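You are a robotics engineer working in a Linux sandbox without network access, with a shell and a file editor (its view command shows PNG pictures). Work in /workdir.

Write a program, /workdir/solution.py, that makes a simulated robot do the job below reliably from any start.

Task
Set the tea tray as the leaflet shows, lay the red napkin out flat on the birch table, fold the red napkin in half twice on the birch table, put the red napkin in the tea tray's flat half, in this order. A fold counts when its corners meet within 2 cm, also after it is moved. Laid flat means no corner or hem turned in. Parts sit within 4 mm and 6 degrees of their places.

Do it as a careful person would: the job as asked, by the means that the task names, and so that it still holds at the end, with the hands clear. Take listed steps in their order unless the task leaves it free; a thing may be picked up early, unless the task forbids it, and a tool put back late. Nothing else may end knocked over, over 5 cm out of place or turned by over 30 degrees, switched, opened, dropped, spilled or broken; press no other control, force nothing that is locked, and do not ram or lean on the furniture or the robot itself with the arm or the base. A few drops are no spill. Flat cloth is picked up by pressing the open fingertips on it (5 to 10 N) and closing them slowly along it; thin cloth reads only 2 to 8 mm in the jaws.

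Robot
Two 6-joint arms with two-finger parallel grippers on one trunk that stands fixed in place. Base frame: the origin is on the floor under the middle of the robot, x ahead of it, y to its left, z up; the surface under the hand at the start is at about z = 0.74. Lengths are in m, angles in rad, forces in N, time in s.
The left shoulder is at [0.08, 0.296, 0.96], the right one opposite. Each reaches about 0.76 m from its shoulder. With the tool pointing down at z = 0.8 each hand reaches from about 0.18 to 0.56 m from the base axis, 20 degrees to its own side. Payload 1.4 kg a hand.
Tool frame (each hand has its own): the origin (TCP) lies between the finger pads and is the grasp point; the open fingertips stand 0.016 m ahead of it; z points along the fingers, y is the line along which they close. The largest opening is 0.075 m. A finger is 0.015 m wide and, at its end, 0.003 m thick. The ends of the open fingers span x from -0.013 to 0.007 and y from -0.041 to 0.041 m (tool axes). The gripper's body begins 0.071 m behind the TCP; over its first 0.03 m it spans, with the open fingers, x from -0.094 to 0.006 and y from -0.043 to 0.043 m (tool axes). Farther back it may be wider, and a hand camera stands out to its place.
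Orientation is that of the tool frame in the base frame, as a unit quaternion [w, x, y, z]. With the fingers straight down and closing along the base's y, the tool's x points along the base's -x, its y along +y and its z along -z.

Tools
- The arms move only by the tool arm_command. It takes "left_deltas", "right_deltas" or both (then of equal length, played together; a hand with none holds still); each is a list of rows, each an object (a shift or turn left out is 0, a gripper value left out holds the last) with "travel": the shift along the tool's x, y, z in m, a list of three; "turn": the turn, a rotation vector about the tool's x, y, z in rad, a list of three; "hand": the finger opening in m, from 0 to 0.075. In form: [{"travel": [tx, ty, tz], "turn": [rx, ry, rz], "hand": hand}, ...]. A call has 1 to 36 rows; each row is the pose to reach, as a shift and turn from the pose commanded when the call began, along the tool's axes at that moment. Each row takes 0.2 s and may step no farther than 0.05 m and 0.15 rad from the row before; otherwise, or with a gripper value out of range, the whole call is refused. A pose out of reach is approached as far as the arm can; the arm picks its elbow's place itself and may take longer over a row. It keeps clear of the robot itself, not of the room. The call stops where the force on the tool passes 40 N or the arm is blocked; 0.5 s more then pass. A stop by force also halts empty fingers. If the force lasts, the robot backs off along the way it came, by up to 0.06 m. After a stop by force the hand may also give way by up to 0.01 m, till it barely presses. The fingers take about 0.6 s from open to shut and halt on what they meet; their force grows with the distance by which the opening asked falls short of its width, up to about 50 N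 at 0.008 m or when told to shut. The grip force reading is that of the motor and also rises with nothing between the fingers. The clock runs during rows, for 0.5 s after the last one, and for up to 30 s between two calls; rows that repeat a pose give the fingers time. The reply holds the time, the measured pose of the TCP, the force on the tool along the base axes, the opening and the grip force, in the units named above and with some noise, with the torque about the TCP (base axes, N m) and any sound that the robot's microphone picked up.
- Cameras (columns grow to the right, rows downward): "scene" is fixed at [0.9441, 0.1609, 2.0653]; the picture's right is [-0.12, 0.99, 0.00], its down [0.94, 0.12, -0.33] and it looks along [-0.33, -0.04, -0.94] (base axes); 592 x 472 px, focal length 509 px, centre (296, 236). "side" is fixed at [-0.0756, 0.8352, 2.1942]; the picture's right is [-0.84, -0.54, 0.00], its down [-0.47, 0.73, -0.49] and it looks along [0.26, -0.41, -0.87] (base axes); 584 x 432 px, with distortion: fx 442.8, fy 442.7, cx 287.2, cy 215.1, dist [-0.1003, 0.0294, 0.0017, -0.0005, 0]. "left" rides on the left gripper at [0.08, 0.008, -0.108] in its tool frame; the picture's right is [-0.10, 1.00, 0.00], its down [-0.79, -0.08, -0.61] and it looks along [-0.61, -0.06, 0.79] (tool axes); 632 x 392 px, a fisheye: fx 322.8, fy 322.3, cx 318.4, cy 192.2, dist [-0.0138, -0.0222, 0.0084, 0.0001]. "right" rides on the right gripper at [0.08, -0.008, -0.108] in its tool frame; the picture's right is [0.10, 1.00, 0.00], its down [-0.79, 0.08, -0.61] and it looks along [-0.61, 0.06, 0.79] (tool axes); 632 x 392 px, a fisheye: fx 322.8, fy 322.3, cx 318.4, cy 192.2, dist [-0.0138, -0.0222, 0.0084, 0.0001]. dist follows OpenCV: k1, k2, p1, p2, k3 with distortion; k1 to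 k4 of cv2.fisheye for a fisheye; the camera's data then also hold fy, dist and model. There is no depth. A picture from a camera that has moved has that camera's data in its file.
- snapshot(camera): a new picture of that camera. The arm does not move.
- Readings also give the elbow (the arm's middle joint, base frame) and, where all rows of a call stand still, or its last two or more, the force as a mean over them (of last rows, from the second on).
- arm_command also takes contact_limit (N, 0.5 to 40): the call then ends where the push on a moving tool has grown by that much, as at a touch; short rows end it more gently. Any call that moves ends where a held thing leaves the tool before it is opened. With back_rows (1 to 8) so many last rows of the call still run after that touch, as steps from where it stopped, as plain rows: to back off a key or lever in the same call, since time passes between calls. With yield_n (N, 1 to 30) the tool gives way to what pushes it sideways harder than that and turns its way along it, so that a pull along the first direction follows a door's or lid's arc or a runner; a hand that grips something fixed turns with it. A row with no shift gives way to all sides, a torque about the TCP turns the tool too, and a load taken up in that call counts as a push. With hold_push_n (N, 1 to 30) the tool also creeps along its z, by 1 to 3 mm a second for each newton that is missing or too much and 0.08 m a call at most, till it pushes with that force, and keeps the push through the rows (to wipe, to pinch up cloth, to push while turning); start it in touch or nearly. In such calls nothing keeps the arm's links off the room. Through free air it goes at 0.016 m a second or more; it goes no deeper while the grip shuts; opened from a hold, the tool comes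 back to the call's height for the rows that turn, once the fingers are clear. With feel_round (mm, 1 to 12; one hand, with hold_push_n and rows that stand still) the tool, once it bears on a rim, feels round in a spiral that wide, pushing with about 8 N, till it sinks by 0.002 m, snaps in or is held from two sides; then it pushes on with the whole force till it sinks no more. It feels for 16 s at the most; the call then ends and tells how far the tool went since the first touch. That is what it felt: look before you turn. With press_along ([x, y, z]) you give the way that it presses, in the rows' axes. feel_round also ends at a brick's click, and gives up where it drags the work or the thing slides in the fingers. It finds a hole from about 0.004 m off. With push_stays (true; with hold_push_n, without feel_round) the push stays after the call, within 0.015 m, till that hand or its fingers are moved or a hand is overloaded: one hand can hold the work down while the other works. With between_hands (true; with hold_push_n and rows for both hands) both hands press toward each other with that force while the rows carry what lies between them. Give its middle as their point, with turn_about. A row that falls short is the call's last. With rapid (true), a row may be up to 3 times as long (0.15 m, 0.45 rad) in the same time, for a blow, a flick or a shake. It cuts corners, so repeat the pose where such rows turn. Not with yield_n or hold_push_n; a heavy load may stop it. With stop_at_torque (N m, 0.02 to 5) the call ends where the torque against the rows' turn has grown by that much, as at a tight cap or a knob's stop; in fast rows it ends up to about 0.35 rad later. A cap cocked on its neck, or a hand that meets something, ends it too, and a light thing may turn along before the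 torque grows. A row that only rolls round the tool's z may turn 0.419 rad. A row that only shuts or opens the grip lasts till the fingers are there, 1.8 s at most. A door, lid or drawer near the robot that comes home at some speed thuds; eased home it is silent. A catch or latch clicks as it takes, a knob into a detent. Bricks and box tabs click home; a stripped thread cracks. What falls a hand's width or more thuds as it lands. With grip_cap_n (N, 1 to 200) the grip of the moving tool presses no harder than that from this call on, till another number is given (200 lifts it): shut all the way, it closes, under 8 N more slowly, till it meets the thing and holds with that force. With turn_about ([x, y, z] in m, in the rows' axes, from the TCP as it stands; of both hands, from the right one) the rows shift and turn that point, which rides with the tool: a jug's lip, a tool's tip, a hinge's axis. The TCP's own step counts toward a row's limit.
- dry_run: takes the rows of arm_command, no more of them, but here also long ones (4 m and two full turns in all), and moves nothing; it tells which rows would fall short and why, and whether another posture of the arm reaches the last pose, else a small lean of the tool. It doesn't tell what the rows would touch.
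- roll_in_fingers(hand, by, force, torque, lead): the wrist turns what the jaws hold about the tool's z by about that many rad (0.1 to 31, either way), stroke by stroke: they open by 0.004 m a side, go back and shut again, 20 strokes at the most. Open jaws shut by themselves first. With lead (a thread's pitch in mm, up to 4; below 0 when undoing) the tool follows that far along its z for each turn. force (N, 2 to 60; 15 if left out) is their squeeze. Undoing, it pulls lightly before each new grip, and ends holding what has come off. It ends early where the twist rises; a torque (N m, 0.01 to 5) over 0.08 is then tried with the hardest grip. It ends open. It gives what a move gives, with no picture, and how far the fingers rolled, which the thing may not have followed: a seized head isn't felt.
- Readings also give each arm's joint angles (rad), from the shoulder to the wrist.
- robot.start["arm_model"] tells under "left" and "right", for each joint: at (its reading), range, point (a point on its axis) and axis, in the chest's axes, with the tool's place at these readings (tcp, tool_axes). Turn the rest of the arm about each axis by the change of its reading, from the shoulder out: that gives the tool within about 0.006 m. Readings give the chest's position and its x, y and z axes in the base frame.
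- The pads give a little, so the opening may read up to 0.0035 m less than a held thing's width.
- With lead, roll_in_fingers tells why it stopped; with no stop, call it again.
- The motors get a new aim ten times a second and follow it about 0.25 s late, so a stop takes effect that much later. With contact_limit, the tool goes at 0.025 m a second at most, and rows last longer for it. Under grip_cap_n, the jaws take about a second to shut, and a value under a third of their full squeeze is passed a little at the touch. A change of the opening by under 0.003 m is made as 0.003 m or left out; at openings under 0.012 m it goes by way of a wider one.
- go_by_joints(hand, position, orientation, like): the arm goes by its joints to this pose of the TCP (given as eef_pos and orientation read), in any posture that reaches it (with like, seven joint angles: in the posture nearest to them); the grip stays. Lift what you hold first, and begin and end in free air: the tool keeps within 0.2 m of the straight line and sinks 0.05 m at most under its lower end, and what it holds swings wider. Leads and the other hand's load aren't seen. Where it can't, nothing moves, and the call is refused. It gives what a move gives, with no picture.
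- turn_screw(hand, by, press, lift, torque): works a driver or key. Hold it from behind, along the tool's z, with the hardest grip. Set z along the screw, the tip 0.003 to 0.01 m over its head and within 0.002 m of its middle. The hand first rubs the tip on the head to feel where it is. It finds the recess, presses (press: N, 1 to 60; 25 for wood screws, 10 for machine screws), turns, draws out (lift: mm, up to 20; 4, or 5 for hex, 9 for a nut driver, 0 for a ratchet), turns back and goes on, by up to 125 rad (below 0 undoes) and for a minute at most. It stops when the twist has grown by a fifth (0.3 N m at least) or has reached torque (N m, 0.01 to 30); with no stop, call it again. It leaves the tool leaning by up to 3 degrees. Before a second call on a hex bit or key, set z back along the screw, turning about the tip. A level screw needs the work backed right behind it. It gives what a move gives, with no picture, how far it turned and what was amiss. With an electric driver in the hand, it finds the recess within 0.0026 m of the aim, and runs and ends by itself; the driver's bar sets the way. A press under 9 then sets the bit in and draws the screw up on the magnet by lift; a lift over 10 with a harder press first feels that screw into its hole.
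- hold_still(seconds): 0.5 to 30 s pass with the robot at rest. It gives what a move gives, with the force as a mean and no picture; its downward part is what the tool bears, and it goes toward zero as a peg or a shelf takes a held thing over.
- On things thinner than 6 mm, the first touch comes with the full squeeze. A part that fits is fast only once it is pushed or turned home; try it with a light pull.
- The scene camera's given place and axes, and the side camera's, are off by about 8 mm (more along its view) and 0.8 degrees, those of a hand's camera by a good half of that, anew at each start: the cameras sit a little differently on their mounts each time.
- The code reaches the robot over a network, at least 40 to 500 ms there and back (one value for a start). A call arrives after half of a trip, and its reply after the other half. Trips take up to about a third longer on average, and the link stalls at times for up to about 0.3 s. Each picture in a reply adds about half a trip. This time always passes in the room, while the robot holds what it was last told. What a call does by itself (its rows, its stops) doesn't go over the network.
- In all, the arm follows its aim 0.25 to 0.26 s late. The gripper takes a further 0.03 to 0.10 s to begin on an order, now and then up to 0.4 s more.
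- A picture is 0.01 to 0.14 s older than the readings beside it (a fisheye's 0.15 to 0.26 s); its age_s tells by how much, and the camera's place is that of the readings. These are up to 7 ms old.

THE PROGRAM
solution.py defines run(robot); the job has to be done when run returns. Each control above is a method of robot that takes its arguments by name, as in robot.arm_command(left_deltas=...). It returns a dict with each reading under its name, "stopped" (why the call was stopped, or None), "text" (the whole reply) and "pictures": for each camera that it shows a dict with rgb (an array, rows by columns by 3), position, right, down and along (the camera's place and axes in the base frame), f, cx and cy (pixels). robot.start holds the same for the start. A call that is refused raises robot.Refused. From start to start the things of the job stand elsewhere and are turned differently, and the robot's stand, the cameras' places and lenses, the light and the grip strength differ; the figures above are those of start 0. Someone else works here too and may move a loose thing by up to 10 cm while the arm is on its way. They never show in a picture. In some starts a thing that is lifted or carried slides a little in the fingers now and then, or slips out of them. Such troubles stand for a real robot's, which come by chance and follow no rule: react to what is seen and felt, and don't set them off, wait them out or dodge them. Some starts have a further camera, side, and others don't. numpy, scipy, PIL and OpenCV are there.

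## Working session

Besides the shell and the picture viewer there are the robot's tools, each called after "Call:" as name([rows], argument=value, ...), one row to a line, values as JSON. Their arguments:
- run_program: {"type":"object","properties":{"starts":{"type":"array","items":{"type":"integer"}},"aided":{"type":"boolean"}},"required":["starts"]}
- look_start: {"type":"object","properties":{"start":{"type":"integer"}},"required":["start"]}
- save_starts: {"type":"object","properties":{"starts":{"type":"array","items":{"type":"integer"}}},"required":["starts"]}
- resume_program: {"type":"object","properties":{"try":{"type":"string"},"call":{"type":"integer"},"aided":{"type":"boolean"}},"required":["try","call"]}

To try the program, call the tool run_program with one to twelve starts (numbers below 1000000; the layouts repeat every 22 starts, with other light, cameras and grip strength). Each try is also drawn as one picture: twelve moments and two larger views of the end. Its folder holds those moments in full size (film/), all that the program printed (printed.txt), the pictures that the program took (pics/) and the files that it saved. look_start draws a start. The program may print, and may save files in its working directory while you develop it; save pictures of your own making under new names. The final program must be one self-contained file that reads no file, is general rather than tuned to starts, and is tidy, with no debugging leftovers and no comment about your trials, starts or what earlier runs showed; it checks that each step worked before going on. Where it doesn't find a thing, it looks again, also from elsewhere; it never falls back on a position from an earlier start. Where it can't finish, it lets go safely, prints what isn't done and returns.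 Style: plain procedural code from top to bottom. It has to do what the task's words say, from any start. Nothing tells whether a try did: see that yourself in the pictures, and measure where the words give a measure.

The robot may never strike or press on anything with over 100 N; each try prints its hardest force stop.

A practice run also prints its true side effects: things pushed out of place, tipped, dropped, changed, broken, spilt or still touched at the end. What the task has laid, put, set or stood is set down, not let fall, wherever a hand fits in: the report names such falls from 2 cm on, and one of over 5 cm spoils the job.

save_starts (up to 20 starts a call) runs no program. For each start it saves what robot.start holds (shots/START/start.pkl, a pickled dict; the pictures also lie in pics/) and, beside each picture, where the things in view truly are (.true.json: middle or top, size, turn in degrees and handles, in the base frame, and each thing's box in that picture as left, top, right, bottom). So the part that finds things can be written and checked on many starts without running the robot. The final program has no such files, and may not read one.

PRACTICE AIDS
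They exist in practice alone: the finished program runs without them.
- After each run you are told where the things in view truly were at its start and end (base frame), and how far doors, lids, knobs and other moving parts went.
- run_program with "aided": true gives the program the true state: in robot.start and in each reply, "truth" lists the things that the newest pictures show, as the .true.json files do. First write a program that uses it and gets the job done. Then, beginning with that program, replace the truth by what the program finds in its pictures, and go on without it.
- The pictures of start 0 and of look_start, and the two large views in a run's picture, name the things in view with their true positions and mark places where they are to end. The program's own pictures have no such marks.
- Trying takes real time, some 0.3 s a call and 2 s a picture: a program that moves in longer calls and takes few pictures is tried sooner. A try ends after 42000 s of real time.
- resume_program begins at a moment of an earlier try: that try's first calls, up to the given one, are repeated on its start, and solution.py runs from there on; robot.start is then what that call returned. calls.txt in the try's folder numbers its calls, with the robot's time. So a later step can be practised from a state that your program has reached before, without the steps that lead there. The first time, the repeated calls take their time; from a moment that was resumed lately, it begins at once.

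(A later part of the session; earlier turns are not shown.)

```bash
            edges.append(edge(middle - along, middle + along, outward, step, counts[axis]))
    return np.vstack(edges)


def furniture_outline(name, eye):
    """The outline of the table, board or tray in its own frame, for an eye given in that frame."""
    if name == "table":
        return box_outline(TABLE, 0, eye, -BRIGHTER, (50, 30), 0.02)
    if name == "board":
        return box_outline(BOARD, BOARD_TOP, eye, (0.3, 0.0, -1.0), (36, 8), 0.008)
    edges = [ring((x, y, TRAY_INSERT), radius, BRIGHTER) for x, y, radius in RECESSES.values()]
    edges.append(edge((-0.09, INSERT_EDGE, TRAY_INSERT), (0.09, INSERT_EDGE, TRAY_INSERT), (0, 1, 0), BRIGHTER))
    for side in (-1, 1):
        x, z = side * TRAY_INSIDE[0], TRAY_RIM if side * eye[0] > TRAY_INSIDE[0] else TRAY_INSERT
        edges.append(edge((x, 0.035, z), (x, 0.165, z), (-side, 0, 0), BRIGHTER, 16))
    y, z = TRAY_INSIDE[1], TRAY_RIM if eye[1] > TRAY_INSIDE[1] else TRAY_INSERT
    edges.append(edge((-0.09, y, z), (0.09, y, z), (0, -1, 0), BRIGHTER, 16))
    return np.vstack(edges + [box_outline(TRAY, TRAY_RIM, eye, BRIGHTER, (24, 14), 0.015)])


def room_outline(places, camera, names=FURNITURE):
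    frames = {name: on_table(places[name]) for name in names}
    return np.vstack([placed(frame, furniture_outline(name, apply(inverse(frame), camera[:3, 3])))
                      for name, frame in frames.items()])


def search_furniture(view, name, around, ranges, blur):
    """The best place (x, y, yaw) of the table, board or tray in a picture, among those round a given one."""
    best = (-np.inf, None)
    shifts = grid(*ranges[:2])
    for (yaw,) in grid(ranges[2]):
        place = np.add(around, (0, 0, yaw))
        outline = room_outline({name: place}, view["pose"], [name])[::2]
        scores = match_scores(view, outline, outline[:, :3] + np.c_[shifts, 0 * shifts[:, 0]][:, None], blur)
        if scores.max() > best[0]:
            best = (scores.max(), place + np.r_[shifts[scores.argmax()], 0])
    return best[1]


def fit_furniture(view, name, place):
    """Refine the place of the table, board or tray in one picture; also tells how well it fits."""
    def model(x):
        return view["pose"], room_outline({name: x}, view["pose"], [name]), True

    place, _, found = fit(place, np.array([0.02, 0.02, 0.1]), [(view, range(3), model)], (5, 4, 3, 2, 2))
    return place, agreement(found)[0]


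def find_furniture(w, view, name):
    """Look for the table, board or tray anywhere before the robot."""
    if name == "table":
        around, ranges = (0.65, 0.0, 0), ((0.3, 0.012), (0.4, 0.012), (9 * DEG, 1.5 * DEG))
    else:
        around = w["places"]["table"] + (-0.15, 0, 0)
        ranges = ((0.24, 0.008), (0.4, 0.008), (36 * DEG if name == "tray" else 12 * DEG, 3 * DEG))
    place = search_furniture(view, name, around, ranges, 2.0)
    place = search_furniture(view, name, place, ((0.012, 0.003), (0.012, 0.003), (3 * DEG, DEG)), 1.0)
    return fit_furniture(view, name, place)


# ---------------------------------------------------------------- calibration

def finger_outline(width):
    """The fingertips as their own camera sees them, in the tool frame."""
    back = np.linspace(0.05, 1, 14)
    z, edges = TIP - 0.036 * back, []
    for side in (-1, 1):
        outer = np.c_[0.007 + 0 * z, side * (width / 2 + 0.0014 + 0.0046 * back + 0.0027 * back ** 2), z]
        inner = np.c_[-0.0056 - 0.0262 * back, side * width / 2 + 0 * z, z]
        end = np.array([0.0047, side * (width / 2 + 0.001), TIP])
        edges += [outline_of(outer, unit(np.gradient(outer, axis=0)), (0, side, 0), BRIGHTER),
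                  outline_of(inner, unit(np.gradient(inner, axis=0)), (0, -side, 0), BRIGHTER),
                  edge(end - (0, 0.0004, 0), end + (0, 0.0004, 0), (0.8, 0, 0.6), BRIGHTER, 4)]
    return np.vstack(edges)


def finger_view(w, hand, views):
    """The mean of a hand's pictures, in which only its fingers stay sharp; sets the camera's seat by them."""
    view = dict(views[0], rgb=np.mean([v["rgb"] for v in views], 0), free=np.ones_like(views[0]["free"]))
    outline, mount = finger_outline(view["openings"][hand]), w["mounts"][hand]
    shifts = grid((0.012, 0.001), (0.012, 0.001), (0.018, 0.002))
    scores = match_scores(view, outline, outline[:, :3] - (shifts @ mount[:3, :3].T)[:, None], 1.5, mount)
    w["errors"][hand][15:] = np.r_[shifts[scores.argmax()], 0, 0, 0]
    return view


def rough_turn(w, view):
    """The turn of a hand camera about its own place that best lays the room's outline on the picture."""
    camera = view["pose"]
    for limit, step, blur in ((9 * DEG, 1.5 * DEG, 5.0), (1.5 * DEG, 0.5 * DEG, 2.0)):
        outline = room_outline(w["places"], camera)[::2]
        turns = Rotation.from_rotvec(grid((limit, step), (limit, step), (limit, step))).as_matrix()
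        candidates = (outline[:, :3] - camera[:3, 3]) @ turns + camera[:3, 3]
        best = turns[match_scores(view, outline, candidates, blur, camera).argmax()]
        camera = pose(camera[:3, 3], best @ camera[:3, :3])
    return camera


def adjust(w, views, fingers, reaches):
    """Fit the arms' and cameras' errors and the furniture's places to all pictures at once."""
    blocks = {name: (w["places"][name], w["places"][name], np.array([0.05, 0.05, 0.1])) for name in FURNITURE}
    for name, errors in w["errors"].items():
        sigma = ARM_SIGMA if name in HANDS else np.r_[0.008, 0.008, 0.016, [0.014] * 3]
        blocks[name] = (errors, 0 * errors, sigma)
    ends = np.cumsum([len(block[0]) for block in blocks.values()])
    where = {name: np.arange(end - len(blocks[name][0]), end) for name, end in zip(blocks, ends)}

    def room_model(view):
        def model(x):
            camera = camera_pose(w, view, x[where[view["name"]]])
            return camera, room_outline({name: x[where[name]] for name in FURNITURE}, camera), True
        return view, np.r_[np.arange(9), where[view["name"]]], model

    def finger_model(view):
        hand = view["name"]
        outline = np.tile(finger_outline(view["openings"][hand]), (3, 1))
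        return view, where[hand][15:], lambda x: (w["mounts"][hand] @ small_motion(x[where[hand][15:]]), outline, True)

    x, expected, sigma = (np.concatenate(part) for part in zip(*blocks.values()))
    models = [room_model(view) for view in views] + [finger_model(view) for view in fingers]
    x, _, found = fit(x, sigma, models, reaches, expected)
    w["places"].update({name: x[where[name]] for name in FURNITURE})
    w["errors"].update({name: x[where[name]] for name in w["errors"]})
    for view in views:
        view["pose"] = camera_pose(w, view, w["errors"][view["name"]])
        view["free"] = free_area(w, view)
    return found


def first_errors(w, hand, views):
    """Start an arm's errors from the camera poses that its pictures suggest one by one."""
    seen = []
    for view in views:
        view["free"] = free_area(w, view)
        start = rough_turn(w, view)

        def model(x):
            return start @ small_motion(x), room_outline(w["places"], start), True

        x, covariance, found = fit(np.zeros(6), np.r_[[0.02] * 3, [0.05] * 3], [(view, range(6), model)],
                                   (12, 9, 7, 5, 4, 3, 2))
        if agreement(found)[0] > 0.45:
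            seen.append((view, start @ small_motion(x), np.sqrt(np.diag(covariance)) + np.r_[[0.005] * 3, [0.01] * 3]))
    free = np.arange(15)

    def misfit(x):
        errors = np.r_[x, w["errors"][hand][15:]]
        gaps = [(inverse(camera) @ camera_pose(w, view, errors), sigma) for view, camera, sigma in seen]
        return np.concatenate([x / ARM_SIGMA[free]] + [np.r_[gap[:3, 3], rotvec(gap[:3, :3])] / s for gap, s in gaps])

    w["errors"][hand][free] = least_squares(misfit, np.zeros(15), x_scale=ARM_SIGMA[free], loss="soft_l1").x


def reachable_look(w, hand, position, azimuth, lean):
    """A pose to look from: the one asked for, leaned farther out and drawn in as the arm needs."""
    position = np.array(position, float)
    for _ in range(12):
        for extra in (0, 5 * DEG, 10 * DEG, 15 * DEG):
            target = pose(position, tool(azimuth, lean + extra))
            if joint_room(w, hand, target) > 0.08:
                return target
        position[:2] -= 0.02 * unit(position[:2] - w["arms"][hand]["base"][:2])
    return target


def park(w, hands=HANDS):
    """Take hands up and out to their own sides."""
    routes = {}
    for hand in hands:
        side, here = 1 if hand == "left" else -1, aim(w, hand)
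        high = shifted(here, UP * max(0, 0.92 - here[2, 3]))
        routes[hand] = [high, pose((0.22, side * 0.46, 1.0), tool(side * 45 * DEG, 0))]
    move_hands(w, routes, grips={hand: OPEN for hand in hands}, rest=1)


def calibration_poses(w):
    board, tray, table = (w["places"][name] for name in ("board", "tray", "table"))
    near, right = table[0] - TABLE[0], table[1] - TABLE[1]
    looks = {"left": [(board[0], board[1] + 0.15, 0.95, 25, -15), (board[0], board[1], 0.97, 0, -15),
                      (board[0], board[1] - 0.17, 0.95, -25, -15), (near + 0.15, board[1] - 0.25, 0.92, -60, 15),
                      (tray[0] - 0.08, tray[1] - 0.06, 0.9, 30, 10), (tray[0] - 0.02, tray[1] + 0.12, 0.88, 15, 30),
                      (tray[0] - 0.08, tray[1] + 0.22, 0.92, -35, 10)],
             "right": [(near + 0.1, board[1] - 0.35, 0.95, 60, 0), (near + 0.2, board[1] - 0.36, 0.89, 70, 25),
                       (near + 0.1, board[1] - 0.42, 0.92, 15, -10), (near + 0.04, right + 0.16, 0.95, -40, -15),
                       (near + 0.2, right + 0.25, 0.9, 80, 15), (near + 0.03, right + 0.25, 0.98, 30, -10)]}
    return {hand: [reachable_look(w, hand, look[:3], look[3] * DEG, look[4] * DEG) for look in looks[hand]]
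            for hand in HANDS}


def calibrate(w):
    """Find the furniture, and learn from it how the cameras and the arms differ from their readings."""
    park(w)
    for _ in range(3):
        fixed = [take(w, name) for name in w["fixed"]]
        w["places"] = {}
        for name in FURNITURE:
            w["places"][name], share = find_furniture(w, fixed[0], name)
            print(name, w["places"][name], share)  #DBG
        views, fingers = {}, []
        for hand, targets in calibration_poses(w).items():
            views[hand] = []
            for target in targets:
                move(w, hand, target, grip=OPEN, rest=2)
                views[hand].append(take(w, hand))
            park(w, [hand])
            fingers.append(finger_view(w, hand, views[hand]))
            first_errors(w, hand, views[hand])
        everything = fixed[:1] + views["left"] + views["right"]
        for view in everything:
            view["pose"] = camera_pose(w, view, w["errors"][view["name"]])
        found = adjust(w, everything, fingers, (12, 9, 7, 5, 4, 3, 2, 2))
        shares = [agreement([one])[0] for one in found]
        print("calibration", np.round(shares, 2), w["places"], w["errors"])  #DBG
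        if min(shares) > 0.3 and np.mean(shares) > 0.55:
            return views["left"][:3] + fixed[:1]
    raise RuntimeError("the table, the drying board and the tray could not be made out")

E
sed -i 's/^from scipy.spatial.transform import Rotation/from scipy.optimize import least_squares\nfrom scipy.spatial.transform import Rotation/' src/a_base.py
cat > src_dev.py <<'E'

# ---- dev wrapper
import pickle, sys, os, traceback, time
np.set_printoptions(precision=4,suppress=True,linewidth=170)
class Logged:
    def __init__(s,robot): s.r=robot; s.start=robot.start; s.Refused=robot.Refused; s.log=[('start',{},dict(robot.start))]; s.truth={}; s.note(robot.start); s.t=0
    def note(s,r):
        for t in r.get('truth') or []: s.truth[t['name']]=t
        s.t=r.get('t',getattr(s,'t',0))
    def __getattr__(s,name):
        def call(**kw):
            r=getattr(s.r,name)(**kw); s.log.append((name,kw,r)); s.note(r)
            x=[l[:230] for l in r['text'].split('\n') if not l.startswith(('left_','right_','chest','t:','left joints allow','right joints allow','taken','stops so far'))]
            if x and 'changed by as much as was asked' not in x[0]: print('  !!',len(s.log)-1,r.get('t'),x)
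            return r
        return call
def checkpoint(w,tag):
    pickle.dump({k:v for k,v in w.items() if k!='robot'},open(f'w_{tag}.pkl','wb')); print('CHECKPOINT',tag,'call',len(w['robot'].log)-1,'t',w['robot'].t)
def restore(robot,path):
    w=pickle.load(open(path,'rb')); w['robot']=robot; return w
def truth(w,name): return w['robot'].truth.get(name)
def start_number(): return int(os.getcwd().split('start')[-1].split('_')[0])
_run=run
def run(robot):
    out=sys.stdout; sys.stdout=open('dbg.txt','w',buffering=1); robot=Logged(robot)
    try: _run(robot)
    except Exception: traceback.print_exc(file=sys.stdout); print('CRASH',traceback.format_exc()[-300:],file=out)
    finally:
        for e in robot.log:
            for p in (e[2].get('pictures') or {}).values():
                if isinstance(p.get('rgb'),np.ndarray): p['jpg']=None
        pickle.dump(robot.log,open('log.pkl','wb')); sys.stdout=out
E
cat > build.py <<'E'
#!/usr/bin/env python3
import sys,glob
final='--final' in sys.argv; extra=[a for a in sys.argv[1:] if not a.startswith('--')]
s=''.join(open(f).read() for f in sorted(glob.glob('src/*.py')))
if final: s=''.join(l for l in s.splitlines(True) if not l.rstrip().endswith('#DBG')).rstrip()+'\n'
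else:
    open('lib.py','w').write(s+'\ndef run(robot): pass\n'*('def run(' not in s)+open('src_dev.py').read())
    s+=''.join(open(f).read() for f in extra)+open('src_dev.py').read()
compile(s,'solution.py','exec')
if '--lib' not in sys.argv: open('solution.py','w').write(s)
E
chmod +x build.py; cat > exp/c1.py <<'E'
def run(robot):
    w=make_world(robot)
    calibrate(w)
    checkpoint(w,'cal')
E
./build.py exp/c1.py; python3 -c "
from lib import *
import time
class R: pass
for i in (0,7,18):
    r=R(); r.start=pickle.load(open(f'shots/{i}/start.pkl','rb')); w=make_world(r)
    for h in HANDS:
        q,m=solve_joints(w['arms'][h],read_pose(w,h)); print(q-joints_now(w,h),m,apart(forward(w['arms'][h],q)[0],read_pose(w,h)))
        q=np.array([.3,.5,1.2,.3,1.,-.7]); print(solve_joints(w['arms'][h],forward(w['arms'][h],q)[0]))
import json
for i in range(40):
    r=R(); r.start=pickle.load(open(f'shots/{i}/start.pkl','rb')); w=make_world(r); r.snapshot=lambda camera:r.start
    t=time.time(); v=take(w,'scene'); w['places']={}; o=[]
    T={a['name']:a for a in json.load(open(f'shots/{i}/pics/000_scene.true.json'))['things']}
    for n,tn in zip(FURNITURE,('birch table','drying board','wooden tea tray')):
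        w['places'][n],sh=find_furniture(w,v,n); a=T[tn]; o+=[np.round((w['places'][n]-np.r_[a.get('centre',a.get('top'))[:2],(a['yaw']+90)*DEG])*1000).astype(int),round(sh,2)]
    print(i,*o,round(time.time()-t,1))
"
```

```text
[ 0.0009 -0.      0.0001 -0.0003  0.0021  0.0009] 0.31418756634170797 (np.float64(2.268821138163457e-05), np.float64(7.841504948932572e-05))
(array([ 0.3   ,  0.5001,  1.2   ,  0.2999,  1.    , -0.7   ]), np.float64(0.8126258642326525))
[ 0.0004  0.0025 -0.0031  0.0017 -0.0008 -0.0015] 0.1132057426660118 (np.float64(3.406789365366803e-05), np.float64(0.00013802466605722434))
(array([ 0.2999,  0.4999,  1.2002,  0.3   ,  1.    , -0.7   ]), np.float64(0.8128883711290884))
[ 0.0009 -0.0005  0.0014 -0.0001 -0.0008  0.0009] 0.18001224196792798 (np.float64(1.839032131864118e-05), np.float64(0.00011870043560419876))
(array([ 0.3   ,  0.5   ,  1.2001,  0.2998,  1.    , -0.6999]), np.float64(0.8125164165650902))
[ 0.0004  0.0005 -0.0002 -0.0008 -0.0005  0.0015] 0.2557137045548281 (np.float64(0.00013226366868381037), np.float64(0.00021532549197003547))
(array([ 0.2999,  0.5001,  1.1999,  0.2999,  1.0001, -0.6999]), np.float64(0.8122552651159878))
[-0.0003  0.0001  0.0012 -0.     -0.0015 -0.0013] 0.2339085225167994 (np.float64(4.469675854178566e-05), np.float64(7.676122813262459e-05))
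(array([ 0.3   ,  0.5   ,  1.1997,  0.3003,  1.    , -0.7   ]), np.float64(0.8123143322941373))
[ 0.0015  0.0021 -0.0025  0.0006  0.0008 -0.0005] 0.17224928825913177 (np.float64(2.0607580423960747e-05), np.float64(0.0001590608897660149))
(array([ 0.3   ,  0.5003,  1.1999,  0.2999,  1.    , -0.7001]), np.float64(0.8124204079908215))
0 [ 4  5 -6] 0.54 [ -3   7 -10] 0.57 [ 0  1 -7] 0.84 3.7
1 [  1 -20   1] 0.59 [-8 -9 -5] 0.53 [ -4 -14  -4] 0.93 3.4
2 [  2 -19  -7] 0.62 [-8 -4 -8] 0.57 [-5 -5 -5] 0.84 3.5
3 [ 16 -13 -17] 0.62 [  8   5 -18] 0.81 [  9   1 -18] 0.89 3.7
4 [ 1 -8 14] 0.61 [-8 -6  6] 0.61 [-8 -2 15] 0.84 3.5
5 [  5 -28   7] 0.59 [  0 -15   2] 0.51 [ -2 -17   2] 0.86 3.7
6 [23 13  3] 0.54 [17 14  7] 0.48 [17 11  6] 0.96 3.7
7 [-8 -2 -2] 0.57 [-20  -8  -2] 0.84 [-17  -9  -6] 1.0 3.6
8 [ 15 -56  13] 0.56 [ 0  8 -4] 0.66 [  1 -38   7] 0.96 3.4
9 [  1 -16   4] 0.59 [-19  24   5] 0.67 [-14   6  -6] 0.85 3.5
10 [ 5 19  6] 0.57 [-5 12  5] 0.57 [-4 11  4] 0.96 3.1
11 [  5  -4 -11] 0.59 [ 16  10 -12] 0.73 [ 18   7 -11] 0.88 3.6
12 [12 13  7] 0.71 [10 11 -1] 0.73 [8 6 6] 0.92 4.1
13 [17  2 12] 0.59 [14 -1 13] 0.6 [10 -4  4] 0.92 4.2
14 [ -7 -22  -1] 0.56 [-13  -8 -14] 0.68 [-12 -16  -6] 0.94 3.5
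15 [ 14 -39   5] 0.63 [ 18 -28   8] 0.57 [ 20 -28  17] 0.96 3.7
16 [ 12  -3 -10] 0.58 [ 1 12 -5] 0.86 [  1  10 -14] 0.99 3.9
17 [ 24 -12   5] 0.62 [10 -1  3] 0.5 [11 -2  8] 0.97 4.0
18 [ -8   5 -15] 0.68 [  2   4 -17] 0.5 [  4  -1 -13] 0.81 3.8
19 [-16 -35   1] 0.6 [-23 -17   3] 0.66 [-21 -19  -6] 0.82 3.6
20 [-19 -20  -9] 0.6 [-11 -19 -10] 0.56 [ -8 -23  -6] 0.91 3.4
21 [-1  7  1] 0.67 [ 6 12 15] 0.6 [ 6  8 -1] 0.98 3.6
22 [28 -9  2] 0.6 [12  5  2] 0.69 [16  5  2] 1.0 3.3
23 [-13 -12  -5] 0.53 [-21   0  -3] 0.84 [-19  -2  -5] 1.0 3.5
24 [-3 10 18] 0.59 [-18  -5  23] 0.67 [-14  -3  25] 1.0 3.7
25 [14  8  9] 0.61 [ 1 13 13] 0.79 [ 1 16 11] 0.85 3.7
26 [ 0 -9 -8] 0.57 [ -4  -2 -13] 0.75 [-4 -1 -7] 0.84 3.6
27 [ 7 11 13] 0.57 [-4 15 12] 0.76 [-4 17 13] 0.96 3.7
28 [ 1 12  6] 0.61 [-8 18  6] 0.52 [-5 18  8] 0.83 3.4
29 [-5 -3  9] 0.56 [-17  -9   2] 0.6 [-14 -10   6] 0.95 3.4
30 [ 21 -15  10] 0.6 [-1  0 11] 0.86 [2 6 5] 0.91 3.4
31 [24 -2 -3] 0.57 [17 -3 -5] 0.55 [ 17  -7 -10] 0.92 3.6
32 [ 28 -12  -7] 0.56 [ 20 -11 -12] 0.48 [ 22 -16 -11] 0.93 3.3
33 [ -5 -24  -1] 0.67 [  2 -12  -1] 0.61 [  3 -15   2] 0.95 3.5
34 [-5  0  4] 0.55 [-9  6 -3] 0.64 [-8  7  4] 0.87 3.0
35 [27 -9 -6] 0.62 [15  3 -8] 0.83 [ 15   3 -15] 0.94 3.2
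36 [  4 -12   8] 0.6 [-6 -3  5] 0.51 [-4 -4  7] 0.88 3.3
37 [ -5 -13   7] 0.78 [-5 -8 -2] 0.85 [-10 -13 -11] 0.82 3.3
38 [20 -3 -6] 0.69 [21  3  3] 0.67 [20 -5  6] 0.86 3.1
39 [  2 -19  -4] 0.6 [ -2  -8 -12] 0.66 [ -3 -12   2] 0.94 3.3
```

```bash
cd /workdir && ls -la . src exp runs && wc -l src/*.py && cat build.py src_dev.py exp/c1.py
```

```text
.:
total 160
drwxr-xr-x  9 agent agent  4096 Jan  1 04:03 .
drwxr-xr-x 22 root  root   4096 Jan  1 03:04 ..
-rw-r--r--  1 agent agent  4294 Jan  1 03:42 ba.py
-rw-r--r--  1 agent agent  1367 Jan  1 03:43 ba2.py
-rw-r--r--  1 agent agent  1032 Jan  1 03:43 ba3.py
-rw-r--r--  1 agent agent   576 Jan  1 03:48 ba4.py
-rw-r--r--  1 agent agent  3048 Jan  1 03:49 ba5.py
-rwxr-xr-x  1 agent agent   569 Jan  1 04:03 build.py
drwxr-xr-x  2 agent agent  4096 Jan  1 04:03 exp
-rw-r--r--  1 agent agent  2775 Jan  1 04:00 fing.py
-rw-r--r--  1 agent agent  1900 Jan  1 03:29 kin.py
-rw-r--r--  1 agent agent 36352 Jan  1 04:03 lib.py
drwxr-xr-x  2 agent agent  4096 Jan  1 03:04 pics
drwxr-xr-x 12 agent agent  4096 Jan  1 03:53 runs
drwxr-xr-x 42 agent agent  4096 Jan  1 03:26 shots
-rw-r--r--  1 agent agent 36411 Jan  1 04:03 solution.py
drwxr-xr-x  2 agent agent  4096 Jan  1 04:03 src
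-rw-r--r--  1 agent agent  1746 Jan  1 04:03 src_dev.py
drwxr-xr-x  3 agent agent  4096 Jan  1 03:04 start0
-rw-r--r--  1 agent agent   810 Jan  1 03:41 tl.py
drwxr-xr-x  2 agent agent  4096 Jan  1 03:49 v
-rw-r--r--  1 agent agent  2683 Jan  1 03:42 vis.py

exp:
total 32
drwxr-xr-x 2 agent agent 4096 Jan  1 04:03 .
drwxr-xr-x 9 agent agent 4096 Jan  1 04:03 ..
-rw-r--r-- 1 agent agent 3913 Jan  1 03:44 base.py
-rw-r--r-- 1 agent agent   81 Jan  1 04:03 c1.py
-rw-r--r-- 1 agent agent 1302 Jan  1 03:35 e1.py
-rw-r--r-- 1 agent agent 1486 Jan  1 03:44 e2.py
-rw-r--r-- 1 agent agent 1745 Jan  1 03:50 e3.py
-rw-r--r-- 1 agent agent 1327 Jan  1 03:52 e4.py

runs:
total 48
drwxr-xr-x 12 agent agent 4096 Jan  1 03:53 .
drwxr-xr-x  9 agent agent 4096 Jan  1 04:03 ..
drwxr-xr-x  4 agent agent 4096 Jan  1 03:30 003_start0
drwxr-xr-x  4 agent agent 4096 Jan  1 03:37 004_start13
drwxr-xr-x  4 agent agent 4096 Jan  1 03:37 004_start3
drwxr-xr-x  4 agent agent 4096 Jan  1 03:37 004_start5
drwxr-xr-x  4 agent agent 4096 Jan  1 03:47 005_start13
drwxr-xr-x  4 agent agent 4096 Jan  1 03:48 005_start3
drwxr-xr-x  4 agent agent 4096 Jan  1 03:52 006_start3
drwxr-xr-x  4 agent agent 4096 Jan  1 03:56 007_start25
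drwxr-xr-x  4 agent agent 4096 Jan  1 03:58 007_start3
drwxr-xr-x  4 agent agent 4096 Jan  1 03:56 007_start47

src:
total 44
drwxr-xr-x 2 agent agent  4096 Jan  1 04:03 .
drwxr-xr-x 9 agent agent  4096 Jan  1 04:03 ..
-rw-r--r-- 1 agent agent 10801 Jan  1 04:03 a_base.py
-rw-r--r-- 1 agent agent 11563 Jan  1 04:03 b_vision.py
-rw-r--r-- 1 agent agent 12220 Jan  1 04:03 c_room.py
  251 src/a_base.py
  230 src/b_vision.py
  239 src/c_room.py
  720 total
#!/usr/bin/env python3
import sys,glob
final='--final' in sys.argv; extra=[a for a in sys.argv[1:] if not a.startswith('--')]
s=''.join(open(f).read() for f in sorted(glob.glob('src/*.py')))
if final: s=''.join(l for l in s.splitlines(True) if not l.rstrip().endswith('#DBG')).rstrip()+'\n'
else:
    open('lib.py','w').write(s+'\ndef run(robot): pass\n'*('def run(' not in s)+open('src_dev.py').read())
    s+=''.join(open(f).read() for f in extra)+open('src_dev.py').read()
compile(s,'solution.py','exec')
if '--lib' not in sys.argv: open('solution.py','w').write(s)

# ---- dev wrapper
import pickle, sys, os, traceback, time
np.set_printoptions(precision=4,suppress=True,linewidth=170)
class Logged:
    def __init__(s,robot): s.r=robot; s.start=robot.start; s.Refused=robot.Refused; s.log=[('start',{},dict(robot.start))]; s.truth={}; s.note(robot.start); s.t=0
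    def note(s,r):
        for t in r.get('truth') or []: s.truth[t['name']]=t
        s.t=r.get('t',getattr(s,'t',0))
    def __getattr__(s,name):
        def call(**kw):
            r=getattr(s.r,name)(**kw); s.log.append((name,kw,r)); s.note(r)
            x=[l[:230] for l in r['text'].split('\n') if not l.startswith(('left_','right_','chest','t:','left joints allow','right joints allow','taken','stops so far'))]
            if x and 'changed by as much as was asked' not in x[0]: print('  !!',len(s.log)-1,r.get('t'),x)
            return r
        return call
def checkpoint(w,tag):
    pickle.dump({k:v for k,v in w.items() if k!='robot'},open(f'w_{tag}.pkl','wb')); print('CHECKPOINT',tag,'call',len(w['robot'].log)-1,'t',w['robot'].t)
def restore(robot,path):
    w=pickle.load(open(path,'rb')); w['robot']=robot; return w
def truth(w,name): return w['robot'].truth.get(name)
def start_number(): return int(os.getcwd().split('start')[-1].split('_')[0])
_run=run
def run(robot):
    out=sys.stdout; sys.stdout=open('dbg.txt','w',buffering=1); robot=Logged(robot)
    try: _run(robot)
    except Exception: traceback.print_exc(file=sys.stdout); print('CRASH',traceback.format_exc()[-300:],file=out)
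    finally:
        for e in robot.log:
            for p in (e[2].get('pictures') or {}).values():
                if isinstance(p.get('rgb'),np.ndarray): p['jpg']=None
        pickle.dump(robot.log,open('log.pkl','wb')); sys.stdout=out
def run(robot):
    w=make_world(robot)
    calibrate(w)
    checkpoint(w,'cal')
```

```bash
cd /workdir && cat src/a_base.py
```

```text
"""Set the tea tray, lay the napkin flat, fold it twice and put it in the tray.

Poses are 4 x 4 matrices in the base frame; lengths are in metres and angles in radians.
The dict `w` holds all that the program knows about the robot and the room.
"""
import cv2
import numpy as np
from scipy.optimize import least_squares
from scipy.spatial.transform import Rotation

HANDS = ("left", "right")
JOINTS = [0, 1, 3, 4, 5, 6]            # the readings list a seventh joint, which is rigid
TABLE_Z = 0.74
OPEN = 0.075
TIP = 0.016                            # the fingertips stand this far ahead of the TCP
UP = np.array([0.0, 0.0, 1.0])
DEG = np.pi / 180


# ---------------------------------------------------------------- geometry

def unit(v):
    v = np.asarray(v, float)
    return v / np.maximum(np.linalg.norm(v, axis=-1, keepdims=True), 1e-12)


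def rot(v):
    """Rotation matrix of a rotation vector."""
    x, y, z = v
    angle = np.sqrt(x * x + y * y + z * z) + 1e-12
    k = np.array([[0, -z, y], [z, 0, -x], [-y, x, 0]]) / angle
    return np.eye(3) + np.sin(angle) * k + (1 - np.cos(angle)) * k @ k


def rotvec(matrix):
    return Rotation.from_matrix(matrix).as_rotvec()


def pose(position=(0, 0, 0), turn=np.eye(3)):
    matrix = np.eye(4)
    matrix[:3, :3], matrix[:3, 3] = turn, position
    return matrix


def small_motion(x):
    return pose(x[:3], rot(x[3:6]))


def on_table(place):
    """Pose of a thing that lies on the table at (x, y, yaw)."""
    return pose((place[0], place[1], TABLE_Z), rot((0, 0, place[2])))


def inverse(matrix):
    return pose(-matrix[:3, :3].T @ matrix[:3, 3], matrix[:3, :3].T)


def apply(matrix, points):
    return np.asarray(points, float) @ matrix[:3, :3].T + matrix[:3, 3]


def shifted(matrix, by):
    return pose(matrix[:3, 3] + by, matrix[:3, :3])


def tool(azimuth, lean):
    """Tool axes: level fingers that point down, leaned by `lean` toward `azimuth`."""
    return rot((0, 0, azimuth)) @ rot((0, -lean, 0)) @ np.diag([-1.0, 1.0, -1.0])


def between(a, b, share):
    turn = rot(share * rotvec(b[:3, :3] @ a[:3, :3].T))
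    return pose(a[:3, 3] + share * (b[:3, 3] - a[:3, 3]), turn @ a[:3, :3])


def apart(a, b):
    """Distance and angle between two poses."""
    return np.linalg.norm(a[:3, 3] - b[:3, 3]), np.linalg.norm(rotvec(a[:3, :3] @ b[:3, :3].T))


# ---------------------------------------------------------------- the arms' kinematics

def forward(arm, q):
    """Tool pose and the joints' places for joint angles q."""
    turn, shift, places = np.eye(3), np.zeros(3), []
    for point, axis, angle in zip(arm["points"], arm["axes"], q - arm["at"]):
        places.append(turn @ point + shift)
        step = rot(turn @ axis * angle)
        turn, shift = step @ turn, step @ (shift - places[-1]) + places[-1]
    return pose(shift, turn) @ arm["tool"], np.array(places)


def make_arm(start, hand):
    """Link lengths and joint directions, from the model that the robot gives of itself."""
    model, chest = start["arm_model"][hand], np.array(start["chest position"])
    arm = {"points": np.array(model["point"])[JOINTS] + chest, "axes": unit(np.array(model["axis"])[JOINTS]),
           "at": np.array(model["at"])[JOINTS], "range": np.array(model["range"])[JOINTS],
           "tool": pose(model["tcp"] + chest, Rotation.from_matrix(np.transpose(model["tool_axes"])).as_matrix())}
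    square = np.array([0, 0, np.pi / 2, 0, np.pi / 2, 0])
    tip, places = forward(arm, square)
    axes = [rotvec(forward(arm, square + step)[0][:3, :3] @ tip[:3, :3].T) for step in np.eye(6)]
    wrist = np.array([places[4, 0], places[0, 1], places[5, 2]])
    fore = places[3] - places[2]
    arm.update(base=places[0], shoulder=places[1] - places[0], upper=places[2, 2] - places[1, 2],
               fore=np.hypot(fore[0], fore[2]), crank=np.arctan2(fore[2], fore[0]), link=wrist[0] - places[3, 0],
               wrist=apply(inverse(tip), wrist), signs=np.sign([axes[0][2], axes[4][2], axes[5][0]]))
    return arm


def solve_joints(arm, target):
    """Joint angles for a tool pose, and how far the nearest joint is from its end (below 0: out of reach)."""
    wrist = apply(target, arm["wrist"]) - arm["base"]
    swing = np.arctan2(wrist[1], wrist[0])
    back = rot((0, 0, -swing))
    axes, wrist = back @ target[:3, :3], back @ wrist
    pitch, yaw = np.arctan2(-axes[2, 2], axes[0, 2]), np.arcsin(np.clip(axes[1, 2], -1, 1))
    axes = rot((0, 0, -yaw)) @ rot((0, -pitch, 0)) @ axes
    out, _, high = wrist - arm["shoulder"] - arm["link"] * np.array([np.cos(pitch), 0, -np.sin(pitch)])
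    cosine = (out ** 2 + high ** 2 - arm["upper"] ** 2 - arm["fore"] ** 2) / (2 * arm["upper"] * arm["fore"])
    bend = np.arccos(np.clip(cosine, -1, 1))
    lift = np.arctan2(out, high) - np.arctan2(arm["fore"] * np.sin(bend), arm["upper"] + arm["fore"] * np.cos(bend))
    elbow = bend + arm["crank"]
    q = np.array([arm["signs"][0] * swing, lift, elbow, pitch - lift - elbow + np.pi / 2,
                  np.pi / 2 + arm["signs"][1] * yaw, arm["signs"][2] * np.arctan2(axes[2, 1], axes[1, 1])])
    stretch = (1 - cosine) * 2 - 0.04
    return q, min(np.min(q - arm["range"][:, 0]), np.min(arm["range"][:, 1] - q), stretch)


# Per arm: joint offsets (6), sag of the three lifting joints (3), the base's seat (6), the camera's seat (6).
ARM_SIGMA = np.r_[[0.05] * 6, [0.02] * 3, [0.003] * 3, [0.008] * 3, 0.0035, 0.0035, 0.006, [0.006] * 3]


def correction(arm, errors, q):
    """The motion that takes the tool from where it is read to where it is."""
    read, places = forward(arm, q)
    levers = np.linalg.norm(apply(read, (-0.04, 0, -0.15))[:2] - places[1:4, :2], axis=1) - (0.3, 0.3, 0.06)
    offsets = errors[:6] + np.r_[0, errors[6:9] * levers * 3, 0, 0]
    seat = pose(arm["base"]) @ small_motion(errors[9:15]) @ pose(-arm["base"])
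    return seat @ forward(arm, q + offsets)[0] @ inverse(read)


def as_read(w, hand, target):
    """The pose that the arm will read when its tool truly is at `target`."""
    arm, read = w["arms"][hand], target
    for _ in range(3):
        read = inverse(correction(arm, w["errors"][hand], solve_joints(arm, read)[0])) @ target
    return read


def joint_room(w, hand, target):
    return solve_joints(w["arms"][hand], as_read(w, hand, target))[1]


def joints_now(w, hand):
    return np.array(w["reading"][hand + "_joint angles"])[JOINTS]


def read_pose(w, hand):
    s, x, y, z = w["reading"][hand + "_orientation"]
    return pose(w["reading"][hand + "_eef_pos"], Rotation.from_quat([x, y, z, s]).as_matrix())


def hand_pose(w, hand):
    return correction(w["arms"][hand], w["errors"][hand], joints_now(w, hand)) @ read_pose(w, hand)


def opening(w, hand):
    return w["reading"][hand + "_width"]


# ---------------------------------------------------------------- moving

def play(w, paths, grips=None, **options):
    """Run rows of tool poses, one list per hand; `grips` holds an opening, or one per row. True if all ran."""
    count = max(len(path) for path in paths.values())
    for first in range(0, count, 36):
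        rows = {}
        for hand, path in paths.items():
            rows[hand + "_deltas"] = []
            origin = inverse(w["commanded"][hand])
            for index in range(first, min(first + 36, count)):
                w["commanded"][hand] = as_read(w, hand, path[min(index, len(path) - 1)])
                step = origin @ w["commanded"][hand]
                row = {"travel": step[:3, 3].tolist(), "turn": rotvec(step[:3, :3]).tolist()}
                if grips and hand in grips:
                    row["hand"] = float(np.clip(np.broadcast_to(grips[hand], count)[index], 0, OPEN))
                rows[hand + "_deltas"].append(row)
        w["reading"] = w["robot"].arm_command(**rows, **options)
        cut_short = bool(w["reading"]["stopped"]) or "out of reach" in w["reading"]["text"]
        if cut_short or "hold_push_n" in options:
            for hand in paths:
                w["commanded"][hand] = read_pose(w, hand)
        if cut_short:
            return False
    return True


def aim(w, hand):
    """Where the tool has been told to be."""
    arm, commanded = w["arms"][hand], w["commanded"][hand]
    return correction(arm, w["errors"][hand], solve_joints(arm, commanded)[0]) @ commanded


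def rows_along(routes, speed):
    """Rows that lead each hand through its list of poses, in step, with a soft start and end."""
    legs = [max(max(apart(a, b)[0] / speed, apart(a, b)[1] / min(0.6, 5 * speed)) for a, b in pairs) + 1e-6
            for pairs in zip(*[zip(route, route[1:]) for route in routes.values()])]
    marks = np.r_[0, np.cumsum(legs)]
    count = int(np.ceil(marks[-1] / 0.2))
    pace = np.r_[0.5, np.ones(count - 1), 0.5] if count > 1 else np.ones(1)
    steps = np.interp(np.cumsum(pace) / pace.sum() * marks[-1], marks, np.arange(len(marks)))
    legs = np.minimum(steps.astype(int), len(legs) - 1)
    return {hand: [between(route[leg], route[leg + 1], step - leg) for step, leg in zip(steps, legs)]
            for hand, route in routes.items()}


def move_hands(w, routes, speed=0.2, grips=None, rest=0, **options):
    """Move one or both hands through their lists of poses."""
    paths = rows_along({hand: [aim(w, hand)] + list(route) for hand, route in routes.items()}, speed)
    return play(w, {hand: path + path[-1:] * rest for hand, path in paths.items()}, grips, **options)


def move(w, hand, *route, speed=0.2, grip=None, rest=0, **options):
    return move_hands(w, {hand: route}, speed, None if grip is None else {hand: grip}, rest, **options)


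def settle(w, targets, within=0.001, tries=3):
    """Take up what friction leaves between the hands and their targets."""
    for _ in range(tries):
        off = {hand: apart(hand_pose(w, hand), target) for hand, target in targets.items()}
        late = [hand for hand in targets if off[hand][0] > within or off[hand][1] > 15 * within]
        if not late:
            break
        for hand in late:
            w["commanded"][hand] = read_pose(w, hand)
        move_hands(w, {hand: [targets[hand]] for hand in late}, speed=0.05, rest=1)


def set_grip(w, hand, width, rows=2, **options):
    return play(w, {hand: [aim(w, hand)] * rows}, {hand: width}, **options)


def make_world(robot):
    w = {"robot": robot, "reading": robot.start, "arms": {hand: make_arm(robot.start, hand) for hand in HANDS},
         "errors": {hand: np.zeros(len(ARM_SIGMA)) for hand in HANDS},
         "fixed": [name for name in robot.start["pictures"] if name not in HANDS]}
    w["errors"].update({name: np.zeros(6) for name in w["fixed"]})
    w["commanded"] = {hand: read_pose(w, hand) for hand in HANDS}
    w["mounts"] = {hand: inverse(read_pose(w, hand)) @ stated_pose(robot.start["pictures"][hand]) for hand in HANDS}
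    return w
```

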